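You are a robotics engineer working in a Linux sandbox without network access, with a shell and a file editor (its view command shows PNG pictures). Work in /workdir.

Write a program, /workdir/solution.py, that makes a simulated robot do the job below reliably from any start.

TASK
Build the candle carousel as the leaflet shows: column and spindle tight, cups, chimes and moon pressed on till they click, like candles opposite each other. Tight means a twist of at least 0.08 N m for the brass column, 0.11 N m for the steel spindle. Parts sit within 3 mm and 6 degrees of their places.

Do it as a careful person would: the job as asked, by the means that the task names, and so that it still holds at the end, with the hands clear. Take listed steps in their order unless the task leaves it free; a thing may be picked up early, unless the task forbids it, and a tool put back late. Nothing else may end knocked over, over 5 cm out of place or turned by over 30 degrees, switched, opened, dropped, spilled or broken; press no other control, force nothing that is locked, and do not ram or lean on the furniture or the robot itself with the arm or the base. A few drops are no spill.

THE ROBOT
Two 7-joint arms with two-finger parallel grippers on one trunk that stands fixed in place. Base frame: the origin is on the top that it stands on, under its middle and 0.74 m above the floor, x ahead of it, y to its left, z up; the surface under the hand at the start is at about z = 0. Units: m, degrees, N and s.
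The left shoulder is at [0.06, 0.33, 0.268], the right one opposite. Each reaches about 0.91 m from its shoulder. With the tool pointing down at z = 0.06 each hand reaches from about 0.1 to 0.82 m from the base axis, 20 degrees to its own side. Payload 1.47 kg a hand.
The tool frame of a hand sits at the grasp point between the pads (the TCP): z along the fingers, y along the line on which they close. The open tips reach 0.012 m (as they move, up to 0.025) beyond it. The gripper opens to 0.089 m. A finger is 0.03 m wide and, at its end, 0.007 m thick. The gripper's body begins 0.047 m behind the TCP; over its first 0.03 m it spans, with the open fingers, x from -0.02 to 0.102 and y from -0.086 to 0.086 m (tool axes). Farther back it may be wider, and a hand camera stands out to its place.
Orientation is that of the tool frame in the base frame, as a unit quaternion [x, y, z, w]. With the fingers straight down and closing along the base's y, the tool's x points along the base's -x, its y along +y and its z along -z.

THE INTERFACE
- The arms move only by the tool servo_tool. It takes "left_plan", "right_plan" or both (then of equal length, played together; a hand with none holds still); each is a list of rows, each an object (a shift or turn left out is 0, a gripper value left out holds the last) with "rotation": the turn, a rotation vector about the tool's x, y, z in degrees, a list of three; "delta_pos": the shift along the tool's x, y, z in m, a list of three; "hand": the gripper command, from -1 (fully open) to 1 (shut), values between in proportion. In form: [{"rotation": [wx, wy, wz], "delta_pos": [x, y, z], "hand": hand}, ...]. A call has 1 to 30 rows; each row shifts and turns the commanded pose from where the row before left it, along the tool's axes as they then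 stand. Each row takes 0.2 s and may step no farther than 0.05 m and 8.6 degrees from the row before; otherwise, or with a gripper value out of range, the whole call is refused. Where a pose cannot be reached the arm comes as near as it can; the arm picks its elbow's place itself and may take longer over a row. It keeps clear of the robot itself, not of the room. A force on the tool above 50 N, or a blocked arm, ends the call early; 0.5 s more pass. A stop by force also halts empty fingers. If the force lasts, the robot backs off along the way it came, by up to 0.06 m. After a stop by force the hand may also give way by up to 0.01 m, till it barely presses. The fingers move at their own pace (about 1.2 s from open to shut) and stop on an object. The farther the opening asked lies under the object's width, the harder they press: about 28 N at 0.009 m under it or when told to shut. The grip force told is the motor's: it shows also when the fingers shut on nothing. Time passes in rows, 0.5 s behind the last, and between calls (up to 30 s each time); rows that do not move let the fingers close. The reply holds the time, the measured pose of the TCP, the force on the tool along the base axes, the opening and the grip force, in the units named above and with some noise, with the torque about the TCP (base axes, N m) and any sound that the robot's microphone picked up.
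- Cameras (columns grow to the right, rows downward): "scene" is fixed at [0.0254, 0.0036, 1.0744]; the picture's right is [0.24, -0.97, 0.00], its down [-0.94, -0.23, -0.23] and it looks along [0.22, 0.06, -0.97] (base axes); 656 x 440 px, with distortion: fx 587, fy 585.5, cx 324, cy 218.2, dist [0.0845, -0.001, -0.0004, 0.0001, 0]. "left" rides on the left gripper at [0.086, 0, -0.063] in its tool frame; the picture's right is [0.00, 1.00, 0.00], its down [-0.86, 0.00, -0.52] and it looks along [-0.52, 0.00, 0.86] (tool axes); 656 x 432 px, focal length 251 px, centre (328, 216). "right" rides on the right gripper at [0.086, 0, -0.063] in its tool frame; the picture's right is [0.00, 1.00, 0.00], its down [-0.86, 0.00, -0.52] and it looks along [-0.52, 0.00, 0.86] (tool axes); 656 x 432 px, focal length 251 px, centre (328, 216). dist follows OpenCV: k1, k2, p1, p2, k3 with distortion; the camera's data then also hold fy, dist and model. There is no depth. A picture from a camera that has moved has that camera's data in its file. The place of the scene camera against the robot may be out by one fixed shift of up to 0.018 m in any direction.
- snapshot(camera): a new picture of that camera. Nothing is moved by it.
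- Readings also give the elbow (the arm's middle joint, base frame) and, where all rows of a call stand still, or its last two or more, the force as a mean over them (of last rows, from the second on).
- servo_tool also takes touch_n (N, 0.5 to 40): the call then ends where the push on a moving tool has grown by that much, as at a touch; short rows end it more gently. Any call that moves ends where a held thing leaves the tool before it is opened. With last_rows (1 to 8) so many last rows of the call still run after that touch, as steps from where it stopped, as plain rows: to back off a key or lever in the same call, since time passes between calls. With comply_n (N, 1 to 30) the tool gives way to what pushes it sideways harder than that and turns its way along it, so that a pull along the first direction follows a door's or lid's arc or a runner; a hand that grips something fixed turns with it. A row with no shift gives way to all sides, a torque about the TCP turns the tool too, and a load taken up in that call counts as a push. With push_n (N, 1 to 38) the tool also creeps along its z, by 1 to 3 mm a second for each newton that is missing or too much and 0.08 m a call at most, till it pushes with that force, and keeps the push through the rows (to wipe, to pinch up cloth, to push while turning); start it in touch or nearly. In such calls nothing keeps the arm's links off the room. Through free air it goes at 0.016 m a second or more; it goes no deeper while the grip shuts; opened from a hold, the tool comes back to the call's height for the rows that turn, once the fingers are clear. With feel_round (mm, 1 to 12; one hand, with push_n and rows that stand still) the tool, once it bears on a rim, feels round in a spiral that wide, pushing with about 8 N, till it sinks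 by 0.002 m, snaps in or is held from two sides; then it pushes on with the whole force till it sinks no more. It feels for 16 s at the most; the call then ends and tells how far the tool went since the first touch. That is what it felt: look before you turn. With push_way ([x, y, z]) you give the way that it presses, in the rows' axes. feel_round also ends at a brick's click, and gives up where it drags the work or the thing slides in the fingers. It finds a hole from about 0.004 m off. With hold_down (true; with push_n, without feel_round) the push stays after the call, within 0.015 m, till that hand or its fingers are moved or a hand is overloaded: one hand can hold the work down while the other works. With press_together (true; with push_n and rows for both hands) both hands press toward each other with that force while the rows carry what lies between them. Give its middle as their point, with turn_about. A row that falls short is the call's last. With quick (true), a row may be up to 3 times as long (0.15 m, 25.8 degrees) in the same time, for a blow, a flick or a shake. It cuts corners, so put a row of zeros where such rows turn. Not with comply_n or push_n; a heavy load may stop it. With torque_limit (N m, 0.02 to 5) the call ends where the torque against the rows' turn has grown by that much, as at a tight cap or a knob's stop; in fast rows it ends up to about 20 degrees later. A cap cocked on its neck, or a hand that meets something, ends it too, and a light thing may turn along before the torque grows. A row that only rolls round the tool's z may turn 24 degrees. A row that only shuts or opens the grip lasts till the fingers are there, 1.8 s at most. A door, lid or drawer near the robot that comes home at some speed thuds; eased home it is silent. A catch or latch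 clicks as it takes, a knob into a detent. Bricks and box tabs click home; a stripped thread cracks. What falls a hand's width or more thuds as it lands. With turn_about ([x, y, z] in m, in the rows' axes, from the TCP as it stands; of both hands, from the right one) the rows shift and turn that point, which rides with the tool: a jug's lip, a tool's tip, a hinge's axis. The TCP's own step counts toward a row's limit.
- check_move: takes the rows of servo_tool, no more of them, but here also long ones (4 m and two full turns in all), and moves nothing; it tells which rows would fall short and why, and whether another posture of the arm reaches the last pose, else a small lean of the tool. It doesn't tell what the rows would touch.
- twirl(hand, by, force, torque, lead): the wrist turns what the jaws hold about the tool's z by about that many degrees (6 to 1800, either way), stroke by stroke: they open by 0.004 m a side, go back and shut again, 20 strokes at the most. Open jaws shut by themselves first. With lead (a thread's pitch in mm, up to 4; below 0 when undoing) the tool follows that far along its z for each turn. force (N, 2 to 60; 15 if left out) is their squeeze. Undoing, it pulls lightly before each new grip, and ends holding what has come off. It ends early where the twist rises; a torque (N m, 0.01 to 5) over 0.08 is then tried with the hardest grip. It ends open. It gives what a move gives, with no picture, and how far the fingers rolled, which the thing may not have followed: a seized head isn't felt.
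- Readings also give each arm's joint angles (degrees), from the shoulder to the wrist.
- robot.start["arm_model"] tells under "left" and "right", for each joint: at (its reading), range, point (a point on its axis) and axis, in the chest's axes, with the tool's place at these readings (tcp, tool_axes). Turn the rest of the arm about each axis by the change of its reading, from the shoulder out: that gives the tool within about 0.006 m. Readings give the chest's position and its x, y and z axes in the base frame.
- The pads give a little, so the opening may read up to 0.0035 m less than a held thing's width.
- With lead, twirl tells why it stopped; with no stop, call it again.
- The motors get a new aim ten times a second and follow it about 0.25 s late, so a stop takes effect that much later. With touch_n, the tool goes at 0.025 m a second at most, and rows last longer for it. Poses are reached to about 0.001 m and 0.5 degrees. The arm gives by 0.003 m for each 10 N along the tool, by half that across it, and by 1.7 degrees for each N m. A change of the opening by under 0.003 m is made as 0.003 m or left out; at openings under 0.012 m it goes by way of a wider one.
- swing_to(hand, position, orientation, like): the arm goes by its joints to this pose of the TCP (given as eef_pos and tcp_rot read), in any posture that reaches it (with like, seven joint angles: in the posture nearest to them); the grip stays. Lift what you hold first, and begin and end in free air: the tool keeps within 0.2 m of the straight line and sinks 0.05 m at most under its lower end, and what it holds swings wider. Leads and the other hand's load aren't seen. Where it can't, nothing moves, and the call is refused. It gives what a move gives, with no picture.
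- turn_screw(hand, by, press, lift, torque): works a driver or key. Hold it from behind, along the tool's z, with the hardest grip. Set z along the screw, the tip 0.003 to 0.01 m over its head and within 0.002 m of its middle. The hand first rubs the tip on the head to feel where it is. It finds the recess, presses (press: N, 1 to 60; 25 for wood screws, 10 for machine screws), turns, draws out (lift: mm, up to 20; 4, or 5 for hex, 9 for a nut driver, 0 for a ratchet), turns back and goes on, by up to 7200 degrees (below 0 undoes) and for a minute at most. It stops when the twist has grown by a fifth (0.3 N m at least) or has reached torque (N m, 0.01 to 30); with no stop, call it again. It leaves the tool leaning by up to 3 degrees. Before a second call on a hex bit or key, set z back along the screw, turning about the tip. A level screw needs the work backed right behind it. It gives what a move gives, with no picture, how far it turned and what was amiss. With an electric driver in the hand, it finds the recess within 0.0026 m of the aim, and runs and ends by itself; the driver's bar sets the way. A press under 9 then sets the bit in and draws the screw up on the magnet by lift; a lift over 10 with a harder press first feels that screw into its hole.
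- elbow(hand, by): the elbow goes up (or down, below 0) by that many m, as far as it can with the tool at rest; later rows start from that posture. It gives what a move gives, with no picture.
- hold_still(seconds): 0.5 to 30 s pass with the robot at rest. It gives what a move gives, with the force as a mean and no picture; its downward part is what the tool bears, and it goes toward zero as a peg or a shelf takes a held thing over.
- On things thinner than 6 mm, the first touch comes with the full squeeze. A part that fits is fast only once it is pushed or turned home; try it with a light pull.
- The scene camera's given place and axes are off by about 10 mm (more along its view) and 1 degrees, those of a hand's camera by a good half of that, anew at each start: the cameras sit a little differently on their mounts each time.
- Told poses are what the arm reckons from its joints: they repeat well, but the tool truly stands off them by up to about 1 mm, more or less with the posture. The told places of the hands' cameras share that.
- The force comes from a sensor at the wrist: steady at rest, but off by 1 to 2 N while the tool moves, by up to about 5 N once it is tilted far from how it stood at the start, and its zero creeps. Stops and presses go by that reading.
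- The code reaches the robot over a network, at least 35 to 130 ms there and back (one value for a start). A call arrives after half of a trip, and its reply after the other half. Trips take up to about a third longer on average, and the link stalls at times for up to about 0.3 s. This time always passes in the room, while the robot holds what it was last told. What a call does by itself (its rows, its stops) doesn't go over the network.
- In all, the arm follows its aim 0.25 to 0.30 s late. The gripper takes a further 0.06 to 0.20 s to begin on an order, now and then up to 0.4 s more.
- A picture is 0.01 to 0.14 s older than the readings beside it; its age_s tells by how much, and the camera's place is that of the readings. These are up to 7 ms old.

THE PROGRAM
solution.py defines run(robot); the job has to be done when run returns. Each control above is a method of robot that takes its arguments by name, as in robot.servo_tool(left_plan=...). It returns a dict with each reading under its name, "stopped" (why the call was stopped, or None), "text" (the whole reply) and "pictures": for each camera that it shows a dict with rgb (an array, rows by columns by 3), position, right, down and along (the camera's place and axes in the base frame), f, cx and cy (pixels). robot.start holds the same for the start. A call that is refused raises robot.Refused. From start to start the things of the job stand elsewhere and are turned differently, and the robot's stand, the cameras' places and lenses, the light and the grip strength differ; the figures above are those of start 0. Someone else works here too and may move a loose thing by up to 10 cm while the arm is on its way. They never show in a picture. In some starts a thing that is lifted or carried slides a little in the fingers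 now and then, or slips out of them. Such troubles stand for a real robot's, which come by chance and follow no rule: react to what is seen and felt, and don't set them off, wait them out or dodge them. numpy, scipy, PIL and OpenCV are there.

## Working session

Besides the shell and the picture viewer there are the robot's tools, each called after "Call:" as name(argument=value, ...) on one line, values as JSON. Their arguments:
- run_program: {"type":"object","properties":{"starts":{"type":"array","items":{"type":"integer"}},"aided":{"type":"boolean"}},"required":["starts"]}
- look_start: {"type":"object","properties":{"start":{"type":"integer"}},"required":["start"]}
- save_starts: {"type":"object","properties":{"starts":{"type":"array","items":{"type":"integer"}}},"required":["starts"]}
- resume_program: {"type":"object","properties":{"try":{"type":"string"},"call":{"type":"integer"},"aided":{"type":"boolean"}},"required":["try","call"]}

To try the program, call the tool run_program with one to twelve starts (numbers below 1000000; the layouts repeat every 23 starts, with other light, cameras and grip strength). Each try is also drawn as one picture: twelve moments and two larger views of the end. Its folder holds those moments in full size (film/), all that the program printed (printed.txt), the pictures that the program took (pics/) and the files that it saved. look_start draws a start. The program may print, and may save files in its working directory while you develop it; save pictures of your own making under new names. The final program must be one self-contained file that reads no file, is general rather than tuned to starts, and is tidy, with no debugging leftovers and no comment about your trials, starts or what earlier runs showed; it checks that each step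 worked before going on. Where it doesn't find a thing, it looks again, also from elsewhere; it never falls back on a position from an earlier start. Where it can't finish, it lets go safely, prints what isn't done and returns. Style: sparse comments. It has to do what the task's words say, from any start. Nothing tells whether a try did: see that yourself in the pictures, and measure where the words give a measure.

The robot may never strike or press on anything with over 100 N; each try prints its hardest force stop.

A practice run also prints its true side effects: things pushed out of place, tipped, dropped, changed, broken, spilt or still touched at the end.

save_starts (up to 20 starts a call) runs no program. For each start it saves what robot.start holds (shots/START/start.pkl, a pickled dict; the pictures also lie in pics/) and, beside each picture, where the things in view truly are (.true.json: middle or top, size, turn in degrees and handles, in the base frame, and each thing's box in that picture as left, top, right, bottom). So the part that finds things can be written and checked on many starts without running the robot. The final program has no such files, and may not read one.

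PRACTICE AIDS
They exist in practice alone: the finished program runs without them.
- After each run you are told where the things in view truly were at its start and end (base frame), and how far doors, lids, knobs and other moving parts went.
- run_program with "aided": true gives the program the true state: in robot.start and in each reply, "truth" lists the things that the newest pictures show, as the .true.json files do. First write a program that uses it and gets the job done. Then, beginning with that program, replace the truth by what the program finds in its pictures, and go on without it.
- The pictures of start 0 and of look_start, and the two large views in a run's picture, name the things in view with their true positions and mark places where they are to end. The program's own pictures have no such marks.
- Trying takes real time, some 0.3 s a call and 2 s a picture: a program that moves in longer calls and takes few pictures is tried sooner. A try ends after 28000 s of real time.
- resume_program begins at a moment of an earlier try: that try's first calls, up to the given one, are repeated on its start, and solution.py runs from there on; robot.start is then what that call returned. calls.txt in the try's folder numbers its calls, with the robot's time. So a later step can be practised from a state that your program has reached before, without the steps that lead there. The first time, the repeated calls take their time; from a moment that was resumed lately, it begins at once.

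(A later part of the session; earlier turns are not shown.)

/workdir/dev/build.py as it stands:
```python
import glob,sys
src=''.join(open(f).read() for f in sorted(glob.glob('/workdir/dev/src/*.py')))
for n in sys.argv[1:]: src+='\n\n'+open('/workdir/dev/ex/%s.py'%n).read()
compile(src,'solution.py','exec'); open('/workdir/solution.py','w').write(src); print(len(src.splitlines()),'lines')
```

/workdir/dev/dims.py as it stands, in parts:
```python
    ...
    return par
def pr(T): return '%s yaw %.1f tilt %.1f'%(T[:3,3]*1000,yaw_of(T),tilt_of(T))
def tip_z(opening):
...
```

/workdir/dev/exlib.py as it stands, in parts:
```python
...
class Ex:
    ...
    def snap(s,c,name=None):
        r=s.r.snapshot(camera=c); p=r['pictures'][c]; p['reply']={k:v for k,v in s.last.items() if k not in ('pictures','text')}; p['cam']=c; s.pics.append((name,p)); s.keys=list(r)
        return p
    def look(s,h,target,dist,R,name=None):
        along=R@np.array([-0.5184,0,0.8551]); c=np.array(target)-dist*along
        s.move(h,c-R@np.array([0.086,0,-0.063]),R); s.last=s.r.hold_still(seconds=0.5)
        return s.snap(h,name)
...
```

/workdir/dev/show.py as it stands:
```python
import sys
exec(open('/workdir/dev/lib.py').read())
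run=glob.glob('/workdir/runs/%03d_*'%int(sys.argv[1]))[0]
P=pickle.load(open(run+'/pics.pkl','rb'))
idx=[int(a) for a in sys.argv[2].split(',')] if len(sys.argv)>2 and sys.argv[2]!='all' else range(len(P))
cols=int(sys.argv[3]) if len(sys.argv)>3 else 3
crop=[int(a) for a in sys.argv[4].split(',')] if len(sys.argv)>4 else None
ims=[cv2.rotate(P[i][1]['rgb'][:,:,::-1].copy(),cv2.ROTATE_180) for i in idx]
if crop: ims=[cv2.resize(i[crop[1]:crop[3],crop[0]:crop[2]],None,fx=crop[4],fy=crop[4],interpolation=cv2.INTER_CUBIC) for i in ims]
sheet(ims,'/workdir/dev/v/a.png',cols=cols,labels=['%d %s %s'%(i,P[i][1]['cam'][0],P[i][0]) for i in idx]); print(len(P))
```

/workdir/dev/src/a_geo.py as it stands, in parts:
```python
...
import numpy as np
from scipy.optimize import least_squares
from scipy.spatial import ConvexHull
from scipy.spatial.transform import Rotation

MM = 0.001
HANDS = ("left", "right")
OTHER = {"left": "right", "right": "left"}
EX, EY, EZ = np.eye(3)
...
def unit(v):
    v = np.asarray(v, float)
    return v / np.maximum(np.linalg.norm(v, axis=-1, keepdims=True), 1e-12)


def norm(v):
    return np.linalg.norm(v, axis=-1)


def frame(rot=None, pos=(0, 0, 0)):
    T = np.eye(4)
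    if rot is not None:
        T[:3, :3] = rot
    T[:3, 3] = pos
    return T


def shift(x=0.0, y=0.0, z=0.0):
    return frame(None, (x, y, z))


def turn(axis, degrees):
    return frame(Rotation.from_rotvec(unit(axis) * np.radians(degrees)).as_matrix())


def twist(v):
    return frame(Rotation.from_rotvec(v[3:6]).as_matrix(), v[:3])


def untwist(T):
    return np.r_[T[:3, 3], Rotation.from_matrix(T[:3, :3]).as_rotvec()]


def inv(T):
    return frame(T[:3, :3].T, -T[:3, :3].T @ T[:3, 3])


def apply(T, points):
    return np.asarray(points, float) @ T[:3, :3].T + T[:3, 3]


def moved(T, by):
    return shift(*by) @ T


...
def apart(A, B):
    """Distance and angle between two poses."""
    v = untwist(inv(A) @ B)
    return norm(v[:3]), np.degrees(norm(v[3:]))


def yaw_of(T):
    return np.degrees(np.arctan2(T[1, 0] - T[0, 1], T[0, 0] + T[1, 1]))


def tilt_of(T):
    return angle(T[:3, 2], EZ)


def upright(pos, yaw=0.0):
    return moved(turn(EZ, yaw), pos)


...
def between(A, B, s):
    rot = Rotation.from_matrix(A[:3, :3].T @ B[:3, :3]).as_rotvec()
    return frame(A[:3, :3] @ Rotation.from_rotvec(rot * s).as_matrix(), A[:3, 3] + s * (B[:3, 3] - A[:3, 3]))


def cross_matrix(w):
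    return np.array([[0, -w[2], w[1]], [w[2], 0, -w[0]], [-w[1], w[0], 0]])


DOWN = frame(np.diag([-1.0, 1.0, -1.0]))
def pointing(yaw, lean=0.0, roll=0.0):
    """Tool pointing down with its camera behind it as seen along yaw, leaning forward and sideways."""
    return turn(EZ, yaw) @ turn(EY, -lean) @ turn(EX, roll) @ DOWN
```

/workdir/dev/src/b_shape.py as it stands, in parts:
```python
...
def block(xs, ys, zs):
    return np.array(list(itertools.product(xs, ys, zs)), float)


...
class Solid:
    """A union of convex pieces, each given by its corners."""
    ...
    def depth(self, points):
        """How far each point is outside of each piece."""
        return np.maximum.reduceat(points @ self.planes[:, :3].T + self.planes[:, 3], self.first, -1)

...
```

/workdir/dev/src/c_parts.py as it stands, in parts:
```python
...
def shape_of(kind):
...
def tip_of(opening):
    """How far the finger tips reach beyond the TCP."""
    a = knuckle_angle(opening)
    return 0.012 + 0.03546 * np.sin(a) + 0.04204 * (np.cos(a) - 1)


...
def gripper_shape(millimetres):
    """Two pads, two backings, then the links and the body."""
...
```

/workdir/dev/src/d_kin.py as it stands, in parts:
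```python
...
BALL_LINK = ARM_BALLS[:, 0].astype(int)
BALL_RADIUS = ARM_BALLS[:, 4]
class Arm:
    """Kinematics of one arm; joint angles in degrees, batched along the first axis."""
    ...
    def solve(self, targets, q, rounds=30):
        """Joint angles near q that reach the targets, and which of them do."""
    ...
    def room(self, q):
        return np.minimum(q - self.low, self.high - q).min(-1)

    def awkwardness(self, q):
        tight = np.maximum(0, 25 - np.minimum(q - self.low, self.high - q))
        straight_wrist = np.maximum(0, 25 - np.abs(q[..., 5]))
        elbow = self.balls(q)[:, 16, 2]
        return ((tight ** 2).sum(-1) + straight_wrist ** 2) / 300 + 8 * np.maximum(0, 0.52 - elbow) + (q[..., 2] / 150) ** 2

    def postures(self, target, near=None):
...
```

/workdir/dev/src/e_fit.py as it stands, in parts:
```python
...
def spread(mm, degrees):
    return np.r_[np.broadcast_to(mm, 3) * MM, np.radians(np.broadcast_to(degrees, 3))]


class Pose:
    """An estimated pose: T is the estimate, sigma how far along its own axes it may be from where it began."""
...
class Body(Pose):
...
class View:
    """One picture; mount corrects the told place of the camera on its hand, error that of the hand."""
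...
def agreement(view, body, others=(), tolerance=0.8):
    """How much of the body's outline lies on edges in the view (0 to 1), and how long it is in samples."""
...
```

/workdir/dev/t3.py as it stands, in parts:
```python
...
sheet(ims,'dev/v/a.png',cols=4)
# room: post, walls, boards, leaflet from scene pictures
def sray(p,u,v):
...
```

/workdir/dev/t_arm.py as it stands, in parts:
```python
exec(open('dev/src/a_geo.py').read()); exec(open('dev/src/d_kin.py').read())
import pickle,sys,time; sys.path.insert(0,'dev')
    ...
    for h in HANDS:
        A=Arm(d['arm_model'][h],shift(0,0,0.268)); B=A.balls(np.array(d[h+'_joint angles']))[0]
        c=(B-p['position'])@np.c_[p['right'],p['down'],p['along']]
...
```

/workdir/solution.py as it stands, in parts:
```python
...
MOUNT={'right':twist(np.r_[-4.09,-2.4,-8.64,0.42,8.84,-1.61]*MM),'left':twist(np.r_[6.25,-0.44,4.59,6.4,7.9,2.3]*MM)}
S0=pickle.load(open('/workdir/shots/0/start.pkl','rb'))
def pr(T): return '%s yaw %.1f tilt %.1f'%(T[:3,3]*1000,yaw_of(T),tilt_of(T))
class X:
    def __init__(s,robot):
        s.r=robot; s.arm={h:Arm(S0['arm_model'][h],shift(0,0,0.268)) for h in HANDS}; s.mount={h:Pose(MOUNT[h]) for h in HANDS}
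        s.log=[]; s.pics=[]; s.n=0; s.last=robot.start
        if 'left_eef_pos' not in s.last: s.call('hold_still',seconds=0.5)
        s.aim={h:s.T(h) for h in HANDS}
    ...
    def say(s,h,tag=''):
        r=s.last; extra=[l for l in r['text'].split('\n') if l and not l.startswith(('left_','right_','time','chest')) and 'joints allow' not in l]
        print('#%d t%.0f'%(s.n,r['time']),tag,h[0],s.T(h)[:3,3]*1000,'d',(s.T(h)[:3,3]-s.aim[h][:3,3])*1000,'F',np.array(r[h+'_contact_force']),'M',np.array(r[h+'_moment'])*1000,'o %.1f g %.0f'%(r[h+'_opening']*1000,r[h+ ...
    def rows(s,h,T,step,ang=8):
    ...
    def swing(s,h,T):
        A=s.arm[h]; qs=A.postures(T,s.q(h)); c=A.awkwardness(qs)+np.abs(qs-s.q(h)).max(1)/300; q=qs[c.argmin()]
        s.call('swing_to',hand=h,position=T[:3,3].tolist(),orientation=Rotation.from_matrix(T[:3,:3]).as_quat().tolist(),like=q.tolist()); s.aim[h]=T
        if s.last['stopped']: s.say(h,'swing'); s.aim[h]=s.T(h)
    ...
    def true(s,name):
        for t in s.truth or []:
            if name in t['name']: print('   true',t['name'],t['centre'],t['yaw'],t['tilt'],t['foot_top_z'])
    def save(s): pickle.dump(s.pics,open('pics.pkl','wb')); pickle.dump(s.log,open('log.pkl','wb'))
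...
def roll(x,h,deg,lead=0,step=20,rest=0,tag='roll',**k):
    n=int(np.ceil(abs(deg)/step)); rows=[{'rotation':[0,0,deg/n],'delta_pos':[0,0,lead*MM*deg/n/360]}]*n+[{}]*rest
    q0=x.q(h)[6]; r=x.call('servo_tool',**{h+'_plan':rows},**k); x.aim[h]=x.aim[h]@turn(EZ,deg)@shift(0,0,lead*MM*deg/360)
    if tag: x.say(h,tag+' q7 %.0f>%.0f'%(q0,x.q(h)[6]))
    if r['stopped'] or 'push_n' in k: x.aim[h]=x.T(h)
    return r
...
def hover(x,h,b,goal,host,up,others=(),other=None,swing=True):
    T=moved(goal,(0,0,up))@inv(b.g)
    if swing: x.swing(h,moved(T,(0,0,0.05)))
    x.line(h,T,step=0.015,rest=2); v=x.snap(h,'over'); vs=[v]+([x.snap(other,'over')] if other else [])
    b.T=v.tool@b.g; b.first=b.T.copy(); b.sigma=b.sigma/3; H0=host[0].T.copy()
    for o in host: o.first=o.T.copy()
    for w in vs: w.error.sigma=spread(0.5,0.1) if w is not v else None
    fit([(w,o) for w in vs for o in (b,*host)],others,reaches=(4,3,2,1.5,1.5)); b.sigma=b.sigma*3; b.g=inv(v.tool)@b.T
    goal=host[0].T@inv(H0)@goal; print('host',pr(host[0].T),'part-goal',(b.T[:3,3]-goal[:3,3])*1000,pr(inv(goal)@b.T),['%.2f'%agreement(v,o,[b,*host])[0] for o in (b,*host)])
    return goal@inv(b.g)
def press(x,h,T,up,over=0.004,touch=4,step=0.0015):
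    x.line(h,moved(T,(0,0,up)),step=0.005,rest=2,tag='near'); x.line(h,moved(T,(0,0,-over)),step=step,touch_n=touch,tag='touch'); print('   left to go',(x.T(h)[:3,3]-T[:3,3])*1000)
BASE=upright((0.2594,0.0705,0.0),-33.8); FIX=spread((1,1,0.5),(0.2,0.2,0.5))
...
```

```bash
cd /workdir && python3 - <<'E'
s=open('dev/src/a_geo.py').read()
s=s.replace("from scipy.optimize import least_squares\nfrom scipy.spatial import ConvexHull\n","from scipy.spatial import ConvexHull, cKDTree\n")
open('dev/src/a_geo.py','w').write(s)
s=open('dev/src/d_kin.py').read()
s=s.replace('''        return ((tight ** 2).sum(-1) + straight_wrist ** 2) / 300 + 8 * np.maximum(0, 0.52 - elbow) + (q[..., 2] / 150) ** 2
''','''        twisted = (q[..., 2] / 150) ** 2 + (q[..., 4] / 170) ** 2 + 0.5 * (q[..., 5] < 0)
        return ((tight ** 2).sum(-1) + straight_wrist ** 2) / 300 + 8 * np.maximum(0, 0.52 - elbow) + twisted
''')
s+='''
    def follow(self, q, poses):
        """The postures passed on straight lines through the poses from each of q; NaN where that fails."""
        path, here = [q], poses[0]
        for pose in poses[1:]:
            for T in steps(here, pose, 0.04, 20):
                q, reached = self.solve(T, q, 8)
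                path.append(np.where((reached & (self.room(q) > 4))[:, None], q, np.nan))
            here = pose
        return np.stack(path, 1)
'''
open('dev/src/d_kin.py','w').write(s)
s=open('dev/src/a_geo.py').read()
s=s.replace('''def cross_matrix(w):''','''def steps(A, B, length, degrees):
    distance, turned = apart(A, B)
    n = int(max(1, np.ceil(distance / length - 1e-6), np.ceil(turned / degrees - 1e-6)))
    return [between(A, B, (i + 1) / n) for i in range(n)]


def cross_matrix(w):''')
open('dev/src/a_geo.py','w').write(s)
E
cat > dev/src/f_space.py <<'E'


# ---------------------------------------------------------------- keeping clear

GRIPPER_MARGIN = np.array([0.6, 0.6, 1, 1, 2, 2, 2, 2, 2, 2, 5, 5, 6, 6]) * MM
TOOL_BALLS = np.array([(0, 0, -0.11, 0.056), (0, 0.055, -0.06, 0.035), (0, -0.055, -0.06, 0.035), (0, 0, -0.01, 0.05),
                       (0.092, 0, -0.088, 0.026)])
FAR = 0.05


class Space:
    """What one hand has to keep clear of. Its methods give the room to spare, up to FAR."""

    def __init__(self, hand, skip=()):
        cell, other = hand.cell, hand.other
        self.arm = hand.arm
        bodies = [b for b in (*cell.parts, *cell.fixtures, other.gripper()) if b not in skip and b is not hand.held]
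        self.points = np.vstack([apply(b.T, b.shape.skin) for b in bodies])
        self.tree = cKDTree(self.points[np.unique(np.floor(self.points / 0.008), axis=0, return_index=True)[1]])
        self.balls = other.arm.balls(other.q)[0]
        fixtures = [b for b in cell.fixtures if b not in skip]
        self.planes = np.vstack([b.shape.planes @ inv(b.T) for b in fixtures])
        starts = np.cumsum([0] + [len(b.shape.planes) for b in fixtures])
        self.first = np.concatenate([b.shape.first + start for b, start in zip(fixtures, starts)])

    def over_fixtures(self, points):
        return np.maximum.reduceat(points @ self.planes[:, :3].T + self.planes[:, 3], self.first, -1).min(-1)

    def around(self, shape, T, margin):
        back = inv(T)
        local = apply(back, self.points)
        local = local[((local > shape.corners.min(0) - FAR / 2) & (local < shape.corners.max(0) + FAR / 2)).all(1)]
        corner_margin = np.repeat(np.broadcast_to(margin, len(shape.pieces)), [len(p) for p in shape.pieces])
        return min((shape.depth(local) - margin).min(initial=FAR / 2),
                   (shape.depth(apply(back, self.balls)).min(1) - BALL_RADIUS).min() - 0.012,
                   (self.over_fixtures(apply(T, shape.corners)) - corner_margin).min())

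    def tool(self, T, opening, load=None):
        """load is a body in the tool's frame."""
        spare = self.around(gripper_shape(round(opening / MM)), T, GRIPPER_MARGIN)
        return spare if load is None or spare < 0 else min(spare, self.around(load.shape, T @ load.T, 0.5 * MM))

    def sweep(self, poses, opening, load=None, enough=0.0):
        spare = self.tool(poses[0], opening, load)
        for A, B in zip(poses, poses[1:]):
            for T in steps(A, B, 0.008, 5):
                if spare < enough:
                    return spare
                spare = min(spare, self.tool(T, opening, load))
        return spare

    def links(self, q):
        balls = self.arm.balls(q)
        moving, radius = balls[:, BALL_LINK > 1], BALL_RADIUS[BALL_LINK > 1]
        gaps = [np.minimum(self.tree.query(moving, distance_upper_bound=0.12)[0], self.over_fixtures(moving)) - radius - 0.01,
                (norm(moving[:, :, None] - self.balls) - BALL_RADIUS).min(2) - radius - 0.015]
        T = self.arm.pose(q)
        tool = TOOL_BALLS[:, :3] @ T[:, :3, :3].transpose(0, 2, 1) + T[:, None, :3, 3]
        for far_end, radii, last_link in ((tool, TOOL_BALLS[:, 3], 4), (balls[:, 26:], BALL_RADIUS[26:], 2)):
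            near_end = BALL_LINK <= last_link
            gaps.append((norm(far_end[:, :, None] - balls[:, None, near_end]) - BALL_RADIUS[near_end]).min(2) - radii)
        return np.hstack(gaps).min(1).clip(max=FAR)

    def swing(self, a, b, opening, load, enough):
        """Whether the joints can go straight from a to b; near either end it may be as tight as that end is."""
        coarse = self.arm.pose(np.linspace(a, b, 9))
        length = norm(np.diff(coarse[:, :3, 3], axis=0)).sum() + 0.002 * np.abs(b - a).max()
        path = np.linspace(a, b, int(length / 0.014) + 2)
        links, poses = self.links(path), self.arm.pose(path)
        gone = np.linspace(0, length, len(path))
        if (links < np.minimum(0.004, min(links[0], links[-1]) - 0.002)).any():
            return False
        ends = [self.tool(poses[i], opening, load) for i in (0, -1)]
        needed = np.minimum(enough, np.minimum(ends[0] + 0.1 * gone, ends[1] + 0.1 * gone[::-1]) - 0.002)
        order = sorted(range(1, len(path) - 1), key=lambda i: -(i & -i))
        return all(self.tool(poses[i], opening, load) >= needed[i] for i in order)

    def routes(self, start, goal, opening, load):
        """Lists of postures that lead to the goal, the plainest first."""
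        known = {}

        def free(a, b):
            key = a.tobytes() + b.tobytes()
            if key not in known:
                known[key] = self.swing(a, b, opening, load, 0.014)
            return known[key]

        def aside(q, by):
            T = self.arm.pose(q)[0]
            path = self.arm.follow(q[None], [T, moved(T, by)])[0]
            return [] if np.isnan(path).any() else [path[-1]]

        def exits(q):
            T = self.arm.pose(q)[0]
            ways = [0.07 * EZ, 0.16 * EZ, 0.28 * EZ, -0.1 * T[:3, 2], (0, 0.15 * np.sign(self.arm.shoulder[1]), 0.1)]
            return [p for by in ways for p in aside(q, np.array(by)) if free(q, p)]

        def lengths(route):
            return np.abs(np.diff([start, *route], axis=0)).max(1).sum() + 40 * len(route)

        if free(start, goal):
            yield [goal]
        outs, ins = exits(start), exits(goal)
        plain = [[p, goal] for p in outs + ins] + [[a, b, goal] for a in outs for b in ins]
        middle = (start + goal) / 2
        scatter = np.random.default_rng(0).normal(size=(40, 7)) * (25, 12, 20, 20, 35, 30, 45)
        detours = [np.clip(middle + d - (0, 0, 0, 15, 0, 0, 0), self.arm.low + 6, self.arm.high - 6) for d in scatter]
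        detours = [p for p in detours if self.links(p[None])[0] > 0.01 and self.tool(self.arm.pose(p)[0], opening, load) > 0.02]
        wide = [[*outs[-2:-1], p, *ins[-2:-1], goal] for p in detours] + [[*outs[:1], p, *ins[:1], goal] for p in detours]
        for route in sorted(plain, key=lengths) + sorted(wide, key=lengths):
            if all(free(a, b) for a, b in zip([start, *route], route)):
                yield route

    def postures(self, poses, near):
        """Postures at the first pose from which the arm can follow the others, each with its cost, the best first."""
        paths = self.arm.follow(self.arm.postures(poses[0], near), poses) if len(poses) > 1 else \
            self.arm.postures(poses[0], near)[:, None]
        paths = paths[~np.isnan(paths).any((1, 2))]
        if not len(paths):
            return []
        spare = self.links(paths.reshape(-1, 7)).reshape(len(paths), -1).min(1)
        cost = self.arm.awkwardness(paths.reshape(-1, 7)).reshape(len(paths), -1).max(1)
        cost += np.abs(paths[:, 0] - near).max(1) / 200 + np.maximum(0, 0.03 - spare) / 0.02
        return [(cost[i], paths[i, 0]) for i in np.argsort(cost) if spare[i] > 0.004]
E
cat > dev/src/g_hand.py <<'E'


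# ---------------------------------------------------------------- the hands

CAMERA_TURN = Rotation.from_euler("zy", [90, -31.15], degrees=True).as_matrix()
CAMERA_PLACE = {"left": (0.0862, 0, -0.0639), "right": (0.0862, 0, -0.0617)}
WIDE = 0.0887


class Trouble(Exception):
    """A step that didn't work."""


class Hand:
    def __init__(self, cell, name, model):
        self.cell, self.name = cell, name
        self.arm = Arm(model, shift(*cell.robot.start["chest position"]))
        self.camera = frame(CAMERA_TURN, CAMERA_PLACE[name])
        self.mount = Pose(np.eye(4), spread(6, 0.7))
        self.held = self.grip = self.aim = None

    @property
    def other(self):
        return self.cell.hands[OTHER[self.name]]

    def read(self, reply):
        def reading(what):
            return np.array(reply[f"{self.name}_{what}"])

        self.q, self.opening = reading("joint angles"), float(reading("opening"))
        self.T = frame(Rotation.from_quat(reading("tcp_rot")).as_matrix(), reading("eef_pos"))
        self.moment = reading("moment")
        self.force = np.array(reply.get(f"{self.name}_mean force", reading("contact_force")))
        if self.aim is None or apart(self.aim, self.T)[0] > 0.005:
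            self.aim = self.T
        if self.held:
            self.held.T = self.T @ self.grip

    def gripper(self):
        return Body(gripper_shape(round(self.opening / MM)), self.T)

    def load(self):
        return self.held and Body(self.held.shape, self.grip)

    def rows(self, rows, **options):
        return self.cell.call("servo_tool", **{f"{self.name}_plan": rows}, **options)

    def line(self, target, step=0.04, degrees=8, rest=0, **options):
        """Moves straight to the target; tells whether the move was stopped on the way."""
        poses = [self.aim, *steps(self.aim, target, step, degrees), *[target] * rest]
        for i in range(0, len(poses) - 1, 30):
            moves = [untwist(inv(A) @ B) for A, B in zip(poses[i:i + 30], poses[i + 1:i + 31])]
            self.aim = poses[i + len(moves)]
            reply = self.rows([{"delta_pos": v[:3].tolist(), "rotation": np.degrees(v[3:]).tolist()} for v in moves], **options)
            if reply["stopped"] or "push_n" in options:
                self.aim = self.T
            if reply["stopped"] and not options:
                raise Trouble(f"the {self.name} hand was stopped: {reply['stopped']}")
            if reply["stopped"]:
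                return True
        return False

    def move(self, by, **options):
        return self.line(moved(self.aim, by), **options)

    def jaws(self, opening):
        self.rows([{"hand": float(np.clip(1 - 2 * opening / WIDE, -1, 1))}])

    def swing(self, q):
        self.aim = self.arm.pose(q)[0]
        try:
            reply = self.cell.call("swing_to", hand=self.name, position=self.aim[:3, 3].tolist(), like=q.tolist(),
                                   orientation=Rotation.from_matrix(self.aim[:3, :3]).as_quat().tolist())
        except self.cell.robot.Refused:
            self.aim = self.T
            return False
        if reply["stopped"]:
            self.aim = self.T
            raise Trouble(f"the {self.name} hand was stopped: {reply['stopped']}")
        return True

    def glide(self, goal):
        """Joint-wise straight to the goal, in as many swings as keep the tool near its chords."""
        path = self.arm.pose(np.linspace(self.q, goal, 13))[:, :3, 3]
        bulge = norm(np.cross(path - path[0], unit(path[-1] - path[0] + 1e-6))).max()
        sag = min(path[0, 2], path[-1, 2]) - path[:, 2].min()
        if bulge < 0.16 and sag < 0.035 and self.swing(goal):
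            return True
        middle = (self.q + goal) / 2
        return np.abs(goal - self.q).max() > 40 and self.glide(middle) and self.glide(goal)

    def travel(self, postures, space=None):
        """Goes to the first of the postures to which there is a free way; tells whether there was one."""
        space = space or Space(self)
        for _, goal in postures[:3]:
            for route in itertools.islice(space.routes(self.q, goal, self.opening, self.load()), 2):
                start = self.q
                if all(self.glide(q) for q in route):
                    return True
                if np.abs(self.q - start).max() > 2:
                    break
        return False

    def snap(self):
        view = View(self.cell.robot.snapshot(camera=self.name)["pictures"][self.name], self.mount)
        view.tool = view.told @ inv(self.camera)
        place = shift(0, self.opening / 2, tip_of(self.opening))
        view.fingers = [Body(shape_of("finger"), view.tool @ turn(EZ, a) @ place) for a in (0, 180)]
        if self.held:
            self.held.T = view.tool @ self.grip
        return view
E
cat > dev/ex/h.py <<'E'
import pickle,time,os,traceback
np.set_printoptions(precision=2,suppress=True,linewidth=200)
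MOUNT={'right':twist(np.r_[-4.09,-2.4,-8.64,0.42,8.84,-1.61]*MM),'left':twist(np.r_[6.25,-0.44,4.59,6.4,7.9,2.3]*MM)}
S0=pickle.load(open('/workdir/shots/0/start.pkl','rb'))
def pr(T): return '%s yaw %.1f tilt %.1f'%(T[:3,3]*1000,yaw_of(T),tilt_of(T))
class Rec:
    def __init__(s,robot): s.r=robot; s.Refused=robot.Refused; s.start={**S0,**robot.start}; s.log=[]; s.pics=[]; s.n=0; s.last=robot.start; s.tag=''
    def __getattr__(s,name):
        def f(**k):
            s.n+=1
            try: r=getattr(s.r,name)(**k)
            except s.r.Refused as e: print('REFUSED',name,e,k if name=='swing_to' else '',s.last.get(k.get('hand','')+'_joint angles')); raise
            if name=='snapshot':
                p=dict(r['pictures'][k['camera']]); p['reply']={a:v for a,v in s.last.items() if a not in('pictures','text','arm_model')}; p['cam']=k['camera']; p['truth']=r.get('truth'); s.pics.append((s.tag,p)); s.truth=r.get('truth')
            else:
                s.last=r; s.log.append((s.n,name,k,{a:b for a,b in r.items() if a!='pictures'}))
                for l in r['text'].split('\n'):
                    if 'sound' in l or 'heard' in l or 'click' in l or 'thud' in l: print('   #%d'%s.n,l)
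            return r
        return f
def box(xs,ys,zs,sp=12): return Body(Solid([block(xs,ys,zs)],sp),np.eye(4))
ROUND=spread((3,3,2),(2,2,0.01)); ANY=spread((3,3,2),(2,2,6)); FIX=spread((1,1,0.5),(0.2,0.2,0.5)); FIXR=spread((1,1,0.5),(0.2,0.2,0.01))
BASE=upright((0.2594,0.0705,0.0),-33.8)
class X:
    def __init__(s,robot):
        s.robot=Rec(robot); s.hands={h:Hand(s,h,S0['arm_model'][h]) for h in HANDS}; s.L,s.R=s.hands['left'],s.hands['right']
        for h in HANDS: s.hands[h].mount=Pose(MOUNT[h])
        s.boards=[box((170,470),(225,465),(0,18)),box((150,440),(-320,-92),(0,18))]
        s.fixtures=[box((-300,900),(-900,900),(-50,0),400),*s.boards,box((-120,85),(-60,60),(0,135)),box((-110,25),(-30,30),(0,900),40),box((-900,900),(540,600),(0,1500),400),
                    Body(Solid([np.vstack([block((485,),(-235,215),(0,)),block((640,),(-235,215),(270,)),block((760,),(-235,215),(0,))])],30),np.eye(4))]
        s.parts=[]; s.p={}
        if 'left_eef_pos' not in robot.start: s.call('hold_still',seconds=0.5)
        else:
            for h in s.hands.values(): h.read(robot.start)
    def add(s,name,T,sig):
        b=Body(shape_of(name.rstrip('0123456789')),T,sig); s.parts.append(b); s.p[name]=b; return b
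    def call(s,name,**k):
        r=getattr(s.robot,name)(**k)
        for h in s.hands.values(): h.read(r)
        return r
    def say(s,h,tag=''):
        r=s.robot.last; extra=[l for l in r['text'].split('\n') if l and not l.startswith(('left_','right_','time','chest')) and 'joints allow' not in l]
        e=' | '.join(extra).replace('the force on the tool changed by as much as was asked','TOUCH').replace("the commanded pose now lies on the row's line, as far along as the tool got",'').replace('the commanded pose is now the measured one','=')
        print('#%d t%.0f'%(s.robot.n,r['time']),tag,h.name[0],h.T[:3,3]*1000,'d',(h.T[:3,3]-h.aim[:3,3])*1000,'F',h.force,'M',h.moment*1000,'o %.1f'%(h.opening*1000),e[:300])
    def true(s,name):
        for t in s.robot.truth or []:
            if name in t['name']: print('   true',t['name'],t['centre'],t['yaw'],t['tilt'],t['foot_top_z'])
    def snap(s,h,tag=''):
        s.robot.tag=tag; v=h.snap(); v.error.sigma=spread(0.3,0.08); return v
    def go(s,h,*poses,skip=()):
        sp=Space(h,skip); g=sp.tool(poses[0],h.opening,h.load()); ps=sp.postures(poses,h.q)
        if g<0 or not ps or not h.travel(ps,sp): raise Trouble('no way %s gap %.3f postures %d'%(pr(poses[0]),g,len(ps)))
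    def eye(s,h,target,dist,R,down=20):
        C=R@h.camera; ray=C[:3,:3]@unit([0,-np.tan(np.radians(down)),1]); return moved(R,np.array(target)-dist*ray-C[:3,3])
    def save(s):
        pickle.dump(s.robot.pics,open('pics.pkl','wb')); pickle.dump(s.robot.log,open('log.pkl','wb'))
        pickle.dump(({n:(b.T,b.sigma) for n,b in s.p.items()},{n:([k for k,b in s.p.items() if b is h.held],h.grip) for n,h in s.hands.items()}),open('state.pkl','wb'))
    def restore(s,n):
        import glob; P,H=pickle.load(open(glob.glob('/workdir/runs/%03d_*/state.pkl'%n)[0],'rb'))
        for k,(T,sig) in P.items(): s.add(k,T,sig)
        for n,(k,g) in H.items():
            if k: s.hands[n].held=s.p[k[0]]; s.hands[n].grip=g
    def fit(s,vs,bs,**k):
        for b in bs: b.first=b.T.copy()
        fit([(v,b) for v in vs for b in bs],[*s.boards,*s.parts],**k)
    def locate(s,h,b,yaws,dist=0.15,lean=0,down=12):
        vs=[]
        for yaw in yaws: s.go(h,s.eye(h,apply(b.T,b.shape.middle),dist,pointing(yaw,lean),down=down)); vs.append(s.snap(h,'find'))
        s.fit(vs,[b]); print('found',pr(b.T),['%.2f'%agreement(v,b,s.boards)[0] for v in vs]); return vs
    def take(s,h,b,G,opening,back=0.05,lift=0.08,shut=0):
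        h.jaws(opening*MM); s.go(h,G@shift(0,0,-back),G,moved(G,(0,0,lift))); h.line(G,step=0.012,rest=2); s.say(h,'at'); v=s.snap(h,'pre')
        h.jaws(shut*MM); s.say(h,'shut'); v=s.snap(h,'shut'); g=inv(v.tool)@b.T; h.held,h.grip=b,g
        h.move((0,0,0.02),step=0.005); h.move((0,0,lift-0.02),rest=2); v=s.snap(h,'held'); sig=b.sigma; b.sigma=sig/4; s.fit([v],[b],reaches=(4,3,2,1.5)); b.sigma=sig; h.grip=inv(v.tool)@b.T
        print('grip',g[:3,3]*1000,'->',untwist(inv(g)@h.grip)*np.r_[[1000]*3,[57.3]*3],'%.2f'%agreement(v,b)[0])
    def portrait(s,h,looks=((0,0),(50,0),(-40,45),(20,-70)),at=(0.3,0,0.36)):
        """held part shown to the other hand: (yaw about its axis, tilt of its underside toward the camera)"""
        o=h.other; b=h.held; side=1 if h.name=='left' else -1; at=np.array(at)
        try:
            s.go(h,moved(pointing(-90*side,0),at+(0,0.12*side,0)))
            o.jaws(WIDE); s.go(o,s.eye(o,at,0.19,pointing(90*side,62),down=0))
        except Trouble as e: print(e); return
        for yaw,tilt in looks:
            Rt=turn(EZ,-90*side)@turn(EY,-tilt)@turn(EZ,yaw)@DOWN
            T=moved(Rt,at-apply(Rt@h.grip,b.shape.middle))
            try: s.go(h,T)
            except Trouble as e: print(e); continue
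            s.snap(o,'portrait'); s.robot.pics[-1][1]['part']=b.T.copy(); s.snap(h,'own'); s.robot.pics[-1][1]['part']=b.T.copy()
        s.go(o,moved(pointing(60*side,20),(0.3,-0.24*side,0.3)))
    def hover(s,h,goal,host,up):
        b=h.held; T=moved(goal,(0,0,up))@inv(h.grip); s.go(h,moved(T,(0,0,0.02)),T,goal@inv(h.grip))
        h.line(T,step=0.01,rest=2); v=s.snap(h,'over'); v.error.sigma=None; H0=host[0].T.copy(); sig=b.sigma; b.sigma=sig/6
        s.fit([v],[b,*host],reaches=(4,3,2,1.5,1.5)); b.sigma=sig; h.grip=inv(v.tool)@b.T
        goal=host[0].T@inv(H0)@goal; print('host',pr(host[0].T),'part-goal',(b.T[:3,3]-goal[:3,3])*1000,'%.1f'%apart(goal,b.T)[1],['%.2f'%agreement(v,o,s.parts)[0] for o in (b,*host)])
        return moved(goal@inv(h.grip),h.T[:3,3]-v.tool[:3,3])
    def press(s,h,T,up,over=0.003,touch=5,step=0.0015):
        h.line(moved(T,(0,0,up)),step=0.005,rest=2); h.line(moved(T,(0,0,-over)),step=step,touch_n=touch); s.say(h,'touch'); print('   left to go',(h.T[:3,3]-T[:3,3])*1000)
    def roll(s,h,deg,lead=0,step=24,rest=0,tag='roll',**k):
        q0=h.q[6]; r=h.line(h.aim@turn(EZ,deg/2)@shift(0,0,lead*MM*deg/720),degrees=step,**k) if abs(deg)>170 else False
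        if abs(deg)>170: deg/=2
        r=r or h.line(h.aim@turn(EZ,deg)@shift(0,0,lead*MM*deg/360),degrees=step,rest=rest,**k)
        if tag: s.say(h,tag+' q7 %.0f>%.0f'%(q0,h.q[6]))
        return r
    def release(s,h,opening,up=0.06):
        h.jaws(opening*MM); s.say(h,'open'); b=h.held; h.held=None; h.move((0,0,up),step=0.015); return b
def run(robot):
    x=X(robot); t=time.time()
    try: main(x,x.L,x.R)
    except Exception as e: print('ERR',repr(e),[(f.name,f.lineno) for f in traceback.extract_tb(e.__traceback__)][1:7])
    finally: x.save(); print('calls',x.robot.n,'wall %.0f cpu %.0f'%(time.time()-t,time.process_time()))
E
cat > dev/ex/e1.py <<'E'
def main(x,L,R):
    base=x.add('base',BASE,FIX); col=x.add('column',BASE@shift(0,0,0.014),FIXR); bar=x.add('bar',BASE@shift(0,0,0.089)@turn(EZ,90),spread(0.5,(0.3,0.3,5)))
    for k in range(4): x.add('candle%d'%k,upright((0.205+0.07*k,0.416,0.004)),ROUND); x.add('cup%d'%k,upright((0.205+0.07*k,0.341,0.018)),ROUND)
    x.add('chime0',upright((0.265,-0.119,0.018)),ROUND); x.add('chime1',upright((0.290,-0.179,0.018)),ROUND); x.add('hub',upright((0.3595,-0.0945,0.018),-45),ANY)
    for k in range(3): x.add('vane%d'%k,upright((0.252+0.058*k,-0.239,0.019),-90),ANY)
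    sp=x.add('spindle',upright((0.270,0.261,0.008)),ROUND); L.held=sp; L.grip=shift(-0.0005,0,0.0408)@turn(EX,180)
    x.portrait(L)
    T=x.hover(L,upright(apply(BASE,(0,0,0.1025)),yaw_of(sp.T)),[col,bar,base],0.02)
    x.press(L,T,0.013); x.snap(L,'on'); x.snap(R,'on'); x.true('spindle')
    for i in range(8):
        L.jaws(0.026); x.roll(L,max(-300,L.q[6]-150),tag=None); L.aim=L.T; L.jaws(0); 
        r=x.roll(L,290,lead=0.8,rest=2,torque_limit=0.06)
        x.snap(R,'tw'); x.true('bar'); x.true('spindle')
        if r: break
E
python3 dev/build.py h e1
```

```text
929 lines
```

Call:
resume_program(try="012_start0", call=132, aided=true)

```text
start 0: the program ran to its end; ended at 215 s after 32 calls; force stops 0; side effects: cc spire is still touched; picture: runs/013_start0/film.png
truly, at the start (base frame, m): carousel base middle [0.259, 0.071, 0.013], turned -34.0 degrees; purple spell candle middle [0.205, 0.416, 0.054], turned -90.0 degrees; white spell candle middle [0.275, 0.416, 0.054], turned -90.0 degrees; purple spell candle middle [0.345, 0.416, 0.054], turned -90.0 degrees; white spell candle middle [0.415, 0.416, 0.054], turned -90.0 degrees; bell bar middle [0.172, -0.118, 0.028], turned 103.0 degrees; rotor hub middle [0.359, -0.094, 0.035], turned -27.0 degrees; rotor vane middle [0.071, -0.189, 0.01], turned -135.0 degrees; rotor vane middle [0.252, -0.273, 0.02], turned -90.0 degrees; rotor vane middle [0.31, -0.273, 0.02], turned -90.0 degrees; rotor vane middle [0.368, -0.273, 0.02], turned -90.0 degrees; rotor vane middle [0.468, -0.306, 0.01], turned -113.0 degrees; candle cup middle [0.205, 0.341, 0.032], turned -90.0 degrees; candle cup middle [0.275, 0.341, 0.032], turned -90.0 degrees; candle cup middle [0.345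, 0.341, 0.032], turned -90.0 degrees; candle cup middle [0.415, 0.341, 0.032], turned -90.0 degrees
truly, at the end (base frame, m): carousel base middle [0.259, 0.071, 0.013], turned -34.0 degrees; white spell candle middle [0.275, 0.416, 0.054], turned -90.0 degrees; purple spell candle middle [0.345, 0.416, 0.054], turned -90.0 degrees; white spell candle middle [0.415, 0.416, 0.054], turned -90.0 degrees; bell bar middle [0.259, 0.071, 0.099], turned 57.0 degrees; rotor hub middle [0.359, -0.094, 0.035], turned -27.0 degrees; rotor vane middle [0.071, -0.189, 0.01], turned -135.0 degrees; rotor vane middle [0.252, -0.273, 0.02], turned -90.0 degrees; rotor vane middle [0.31, -0.273, 0.02], turned -90.0 degrees; rotor vane middle [0.368, -0.273, 0.02], turned -90.0 degrees; candle cup middle [0.275, 0.341, 0.032], turned -90.0 degrees; candle cup middle [0.345, 0.341, 0.032], turned -90.0 degrees; candle cup middle [0.415, 0.341, 0.032], turned -90.0 degrees; brass column middle [0.259, 0.071, 0.064], turned -150.0 degrees; steel spindle middle [0.259, 0.071, 0.145], turned 56.0 degrees; copper chime middle [0.265, -0.119, 0.032], turned -90.0 degrees
417713930271, 0.5237109126494155, -0.2149874302736373, 0.5820247667644264]} [71.4, -32.0, -32.1, 133.6, 118.2, -30.0, 42.1]
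REFUSED swing_to it found no way there; nothing moved {'hand': 'left', 'position': [0.5134638730024412, 0.09866960012327308, 0.5312392123941445], 'like': [56.34729124348742, -31.336417072384872, -19.175820516293896, 127.38890170562942, 91.04643578126563, 2.256589756517119, 61.5632869339955], 'orientation': [0.3772218990310755, 0.6466117406310885, -0.14983193550567545, 0.645869403882895]} [71.4, -32.0, -32.1, 133.6, 118.2, -30.0, 42.1]
no way [300. 120. 360.] yaw 0.0 tilt 180.0 gap 0.025 postures 11
REFUSED swing_to it found no way there; nothing moved {'hand': 'left', 'position': [0.41472827510092936, -0.019024321876815686, 0.3832263918140635], 'like': [67.04384150550568, -28.802907156622098, -20.916467098743812, 141.2260029571612, 56.588823257641884, 13.266793968152058, -58.71907396950269], 'orientation': [0.7708063986047146, -0.37618633536901663, 0.38919444503404177, 0.3359598501403165]} [71.4, -32.0, -32.1, 133.6, 118.2, -30.0, 42.1]
REFUSED swing_to it found no way there; nothing moved {'hand': 'left', 'position': [0.4984651497975394, 0.08627272023435595, 0.40591842746699247], 'like': [69.22192075275285, -30.40145357831105, -26.50823354937191, 137.4130014785806, 87.39441162882095, -8.366603015923971, -8.309536984751343], 'orientation': [0.7506774670458441, 0.33522611125145035, 0.23280217332826564, 0.5195285775570986]} [71.4, -32.0, -32.1, 133.6, 118.2, -30.0, 42.1]
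REFUSED swing_to it found no way there; nothing moved {'hand': 'left', 'position': [0.41472827510092936, -0.019024321876815686, 0.3832263918140635], 'like': [67.04384150550568, -28.802907156622098, -20.916467098743812, 141.2260029571612, 56.588823257641884, 13.266793968152058, -58.71907396950269], 'orientation': [0.7708063986047146, -0.37618633536901663, 0.38919444503404177, 0.3359598501403165]} [67.6, -29.9, -25.3, 137.0, 89.4, -7.4, -9.7]
host [260.18  70.55  13.63] yaw -33.8 tilt 0.0 part-goal [ 0.4   0.15 19.71] 0.4 ['0.67', '0.85', '0.75', '0.85']
#23 t204 touch l [259.1  71.  152.8] d [0. 0. 0.] F [-0.5  0.6 -0.2] M [-10. -10.   0.] o 15.9 stopped in row 5 (left hand): TOUCH; 
   left to go [ 0.24 -0.11  9.01]
#31 t215 roll q7 118>-80 l [259.   71.  152.1] d [0. 0. 0.] F [-1.3  0.1 -0.1] M [ 40.  40. -10.] o 15.9 stopped in row 5 (left hand): the torque grew by the amount asked; =
   true bell bar [0.259, 0.071, 0.099] 57.0 0 [0.089, 0.108]
calls 32 wall 43 cpu 1
```

```bash
cd /workdir && cut -c1-330 runs/013_start0/printed.txt | sed 's/\([0-9]\.[0-9][0-9][0-9]\)[0-9]*/\1/g' | head -20; cat runs/013_start0/calls.txt | tail -32 | tr '\n' ';'; python3 - <<'E'
import pickle,numpy as np
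for e in pickle.load(open('runs/013_start0/log.pkl','rb')):
    if e[1]=='swing_to': print(e[0],np.round(e[2]['like']),e[3]['left_joint angles'],e[3]['left_eef_pos'],e[3]['right_eef_pos'])
E
```

```text
REFUSED swing_to it found no way there; nothing moved {'hand': 'left', 'position': [0.486, 0.057, 0.518], 'like': [57.690, -31.989, -18.748, 130.386, 79.704, 9.072, 70.501], 'orientation': [0.442, 0
REFUSED swing_to it found no way there; nothing moved {'hand': 'left', 'position': [0.486, 0.057, 0.518], 'like': [57.690, -31.989, -18.748, 130.386, 79.704, 9.072, 70.501], 'orientation': [0.442, 0
REFUSED swing_to it found no way there; nothing moved {'hand': 'left', 'position': [0.423, -0.001, 0.523], 'like': [50.034, -31.466, -11.596, 128.483, 61.386, 28.635, 84.106], 'orientation': [0.573
REFUSED swing_to it found no way there; nothing moved {'hand': 'left', 'position': [0.509, 0.094, 0.490], 'like': [60.717, -31.733, -21.848, 131.041, 89.793, -0.682, 63.103], 'orientation': [0.381, 
REFUSED swing_to it found no way there; nothing moved {'hand': 'left', 'position': [0.417, -0.012, 0.573], 'like': [49.859, -29.667, -11.759, 121.283, 61.086, 34.043, 84.309], 'orientation': [0.587
REFUSED swing_to it found no way there; nothing moved {'hand': 'left', 'position': [0.512, 0.085, 0.521], 'like': [60.629, -30.833, -21.929, 127.441, 89.643, 2.021, 63.204], 'orientation': [0.382, 
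REFUSED swing_to it found no way there; nothing moved {'hand': 'left', 'position': [0.427, 0.012, 0.538], 'like': [41.716, -32.599, -5.860, 128.356, 64.599, 29.220, 80.551], 'orientation': [0.570, 0.
REFUSED swing_to it found no way there; nothing moved {'hand': 'left', 'position': [0.509, 0.105, 0.500], 'like': [56.558, -32.299, -18.980, 130.978, 91.399, -0.389, 61.325], 'orientation': [0.376
REFUSED swing_to it found no way there; nothing moved {'hand': 'left', 'position': [0.422, 0.002, 0.587], 'like': [41.294, -30.672, -6.251, 121.177, 63.892, 34.513, 81.026], 'orientation': [0.583
REFUSED swing_to it found no way there; nothing moved {'hand': 'left', 'position': [0.513, 0.098, 0.531], 'like': [56.347, -31.336, -19.175, 127.388, 91.046, 2.256, 61.563], 'orientation': [0.377, 0
no way [300. 120. 360.] yaw 0.0 tilt 180.0 gap 0.025 postures 11
REFUSED swing_to it found no way there; nothing moved {'hand': 'left', 'position': [0.414, -0.019, 0.383], 'like': [67.043, -28.802, -20.916, 141.226, 56.588, 13.266, -58.719], 'orientation': [0.770
REFUSED swing_to it found no way there; nothing moved {'hand': 'left', 'position': [0.498, 0.086, 0.405], 'like': [69.221, -30.401, -26.508, 137.413, 87.394, -8.366, -8.309], 'orientation': [0.750, 
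REFUSED swing_to it found no way there; nothing moved {'hand': 'left', 'position': [0.414, -0.019, 0.383], 'like': [67.043, -28.802, -20.916, 141.226, 56.588, 13.266, -58.719], 'orientation': [0.770
host [260.18  70.55  13.63] yaw -33.8 tilt 0.0 part-goal [ 0.4   0.15 19.71] 0.4 ['0.67', '0.85', '0.75', '0.85']
#23 t204 touch l [259.1  71.  152.8] d [0. 0. 0.] F [-0.5  0.6 -0.2] M [-10. -10.   0.] o 15.9 stopped in row 5 (left hand): TOUCH; 
   left to go [ 0.24 -0.11  9.01]
#31 t215 roll q7 118>-80 l [259.   71.  152.1] d [0. 0. 0.] F [-1.3  0.1 -0.1] M [ 40.  40. -10.] o 15.9 stopped in row 5 (left hand): the torque grew by the amount asked; =
   true bell bar [0.259, 0.071, 0.099] 57.0 0 [0.089, 0.108]
calls 32 wall 43 cpu 1
120 174.3 s swing_to;121 175.8 s swing_to;122 175.9 s snapshot;123 177.6 s swing_to;124 177.7 s snapshot;125 178.9 s servo_tool;126 180.2 s servo_tool;127 182.0 s servo_tool;128 182.1 s snapshot;129 183.5 s servo_tool;130 183.6 s snapshot;131 185.1 s servo_tool;132 187.3 s servo_tool;133 189.2 s swing_to;134 192.0 s swing_to;135 193.3 s swing_to;136 194.7 s swing_to;137 196.0 s swing_to;138 199.4 s swing_to;139 200.8 s servo_tool;140 200.9 s snapshot;141 202.4 s servo_tool;142 204.0 s servo_tool;143 204.1 s snapshot;144 204.2 s snapshot;145 205.4 s servo_tool;146 207.6 s servo_tool;147 209.6 s servo_tool;148 210.8 s servo_tool;149 213.6 s servo_tool;150 215.2 s servo_tool;151 215.3 s snapshot;2 [ 72. -33. -32. 134. 117. -30.  43.] [71.4, -32.0, -32.1, 133.6, 118.2, -30.0, 42.1] [0.4897, 0.1949, 0.348] [0.2945, -0.1322, 0.2974]
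14 [ 70. -31. -29. 136. 103. -19.  17.] [69.4, -30.9, -28.7, 135.3, 103.7, -18.5, 16.0] [0.508, 0.1457, 0.3835] [0.2945, -0.1322, 0.2974]
15 [ 69. -30. -27. 137.  87.  -8.  -8.] [67.6, -29.9, -25.3, 137.0, 89.4, -7.4, -9.7] [0.4983, 0.0859, 0.4063] [0.2945, -0.1322, 0.2974]
17 [ 67. -29. -23. 139.  73.   3. -34.] [67.2, -29.2, -23.0, 139.0, 73.2, 3.1, -34.8] [0.4648, 0.026, 0.4067] [0.2945, -0.1322, 0.2974]
18 [ 67. -29. -21. 141.  57.  13. -59.] [66.4, -28.7, -20.4, 141.2, 56.7, 13.6, -58.8] [0.4147, -0.0188, 0.3831] [0.2945, -0.1322, 0.2974]
19 [  63.  -26.  -10.  149.   -5.   57. -160.] [63.4, -25.6, -10.4, 148.7, -5.3, 56.8, -159.2] [0.2589, 0.0711, 0.1836] [0.2945, -0.1321, 0.2974]
```

```bash
cd /workdir && sed -i 's/return np.abs(goal - self.q).max() > 40 and/return np.abs(goal - self.q).max() > 12 and/' dev/src/g_hand.py && sed -i "s/print('REFUSED',name,e,k if name=='swing_to' else '',s.last.get(k.get('hand','')+'_joint angles'))/print('REFUSED',name,str(e)[:60],np.round(k.get('like',0)),np.round(s.last.get(k.get('hand','')+'_joint angles',0)))/" dev/ex/h.py && python3 dev/show.py 13 all 4 228,100,428,330,2.4
```

```text
Traceback (most recent call last):
  File "/workdir/dev/show.py", line 7, in <module>
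    crop=[int(a) for a in sys.argv[4].split(',')] if len(sys.argv)>4 else None
          ~~~^^^
ValueError: invalid literal for int() with base 10: '2.4'
```

View /workdir/dev/v/a.png

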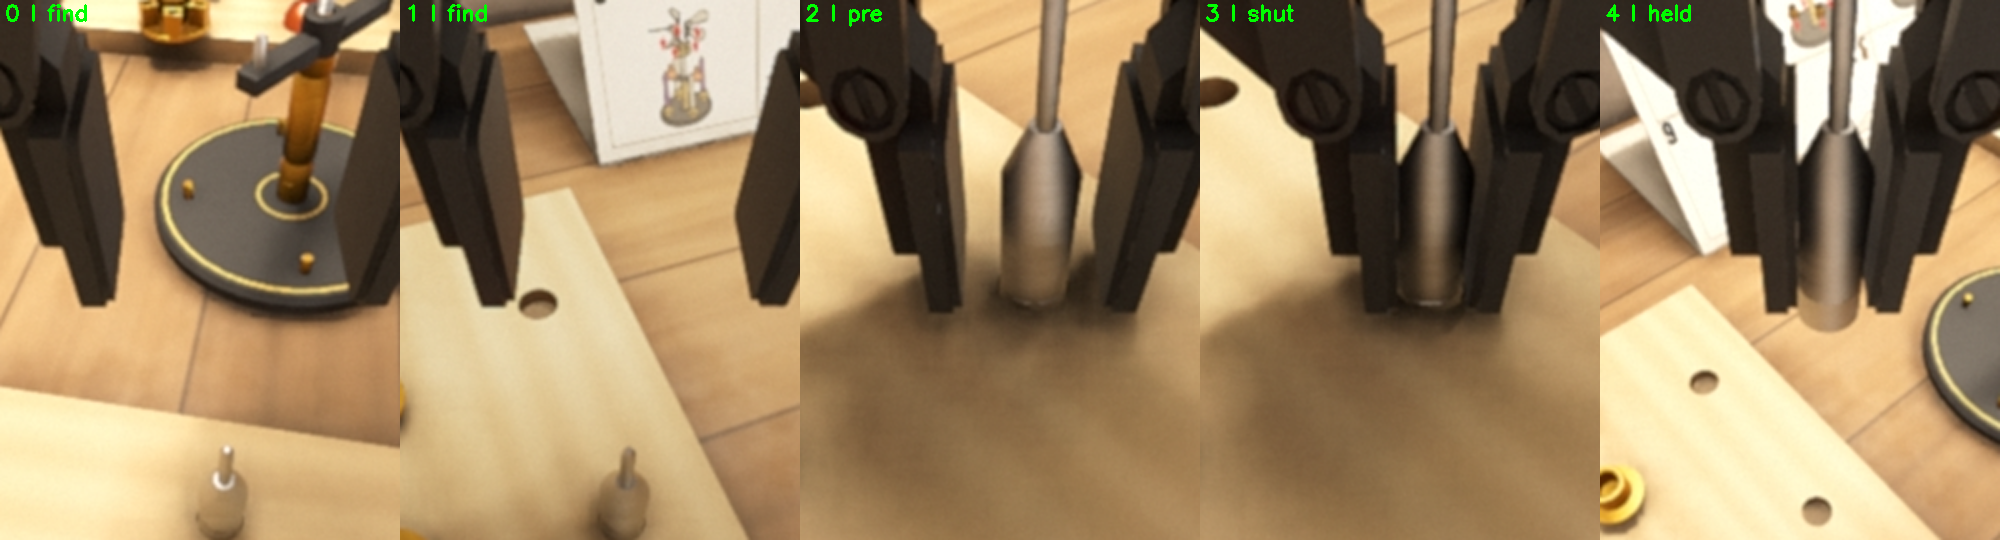

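```bash
cd /workdir && sed -i "s/crop=\[int(a) for a in/crop=[float(a) if '.' in a else int(a) for a in/" dev/show.py && python3 dev/show.py 13 all 4 228,100,428,330,2.4
```

```text
4
```

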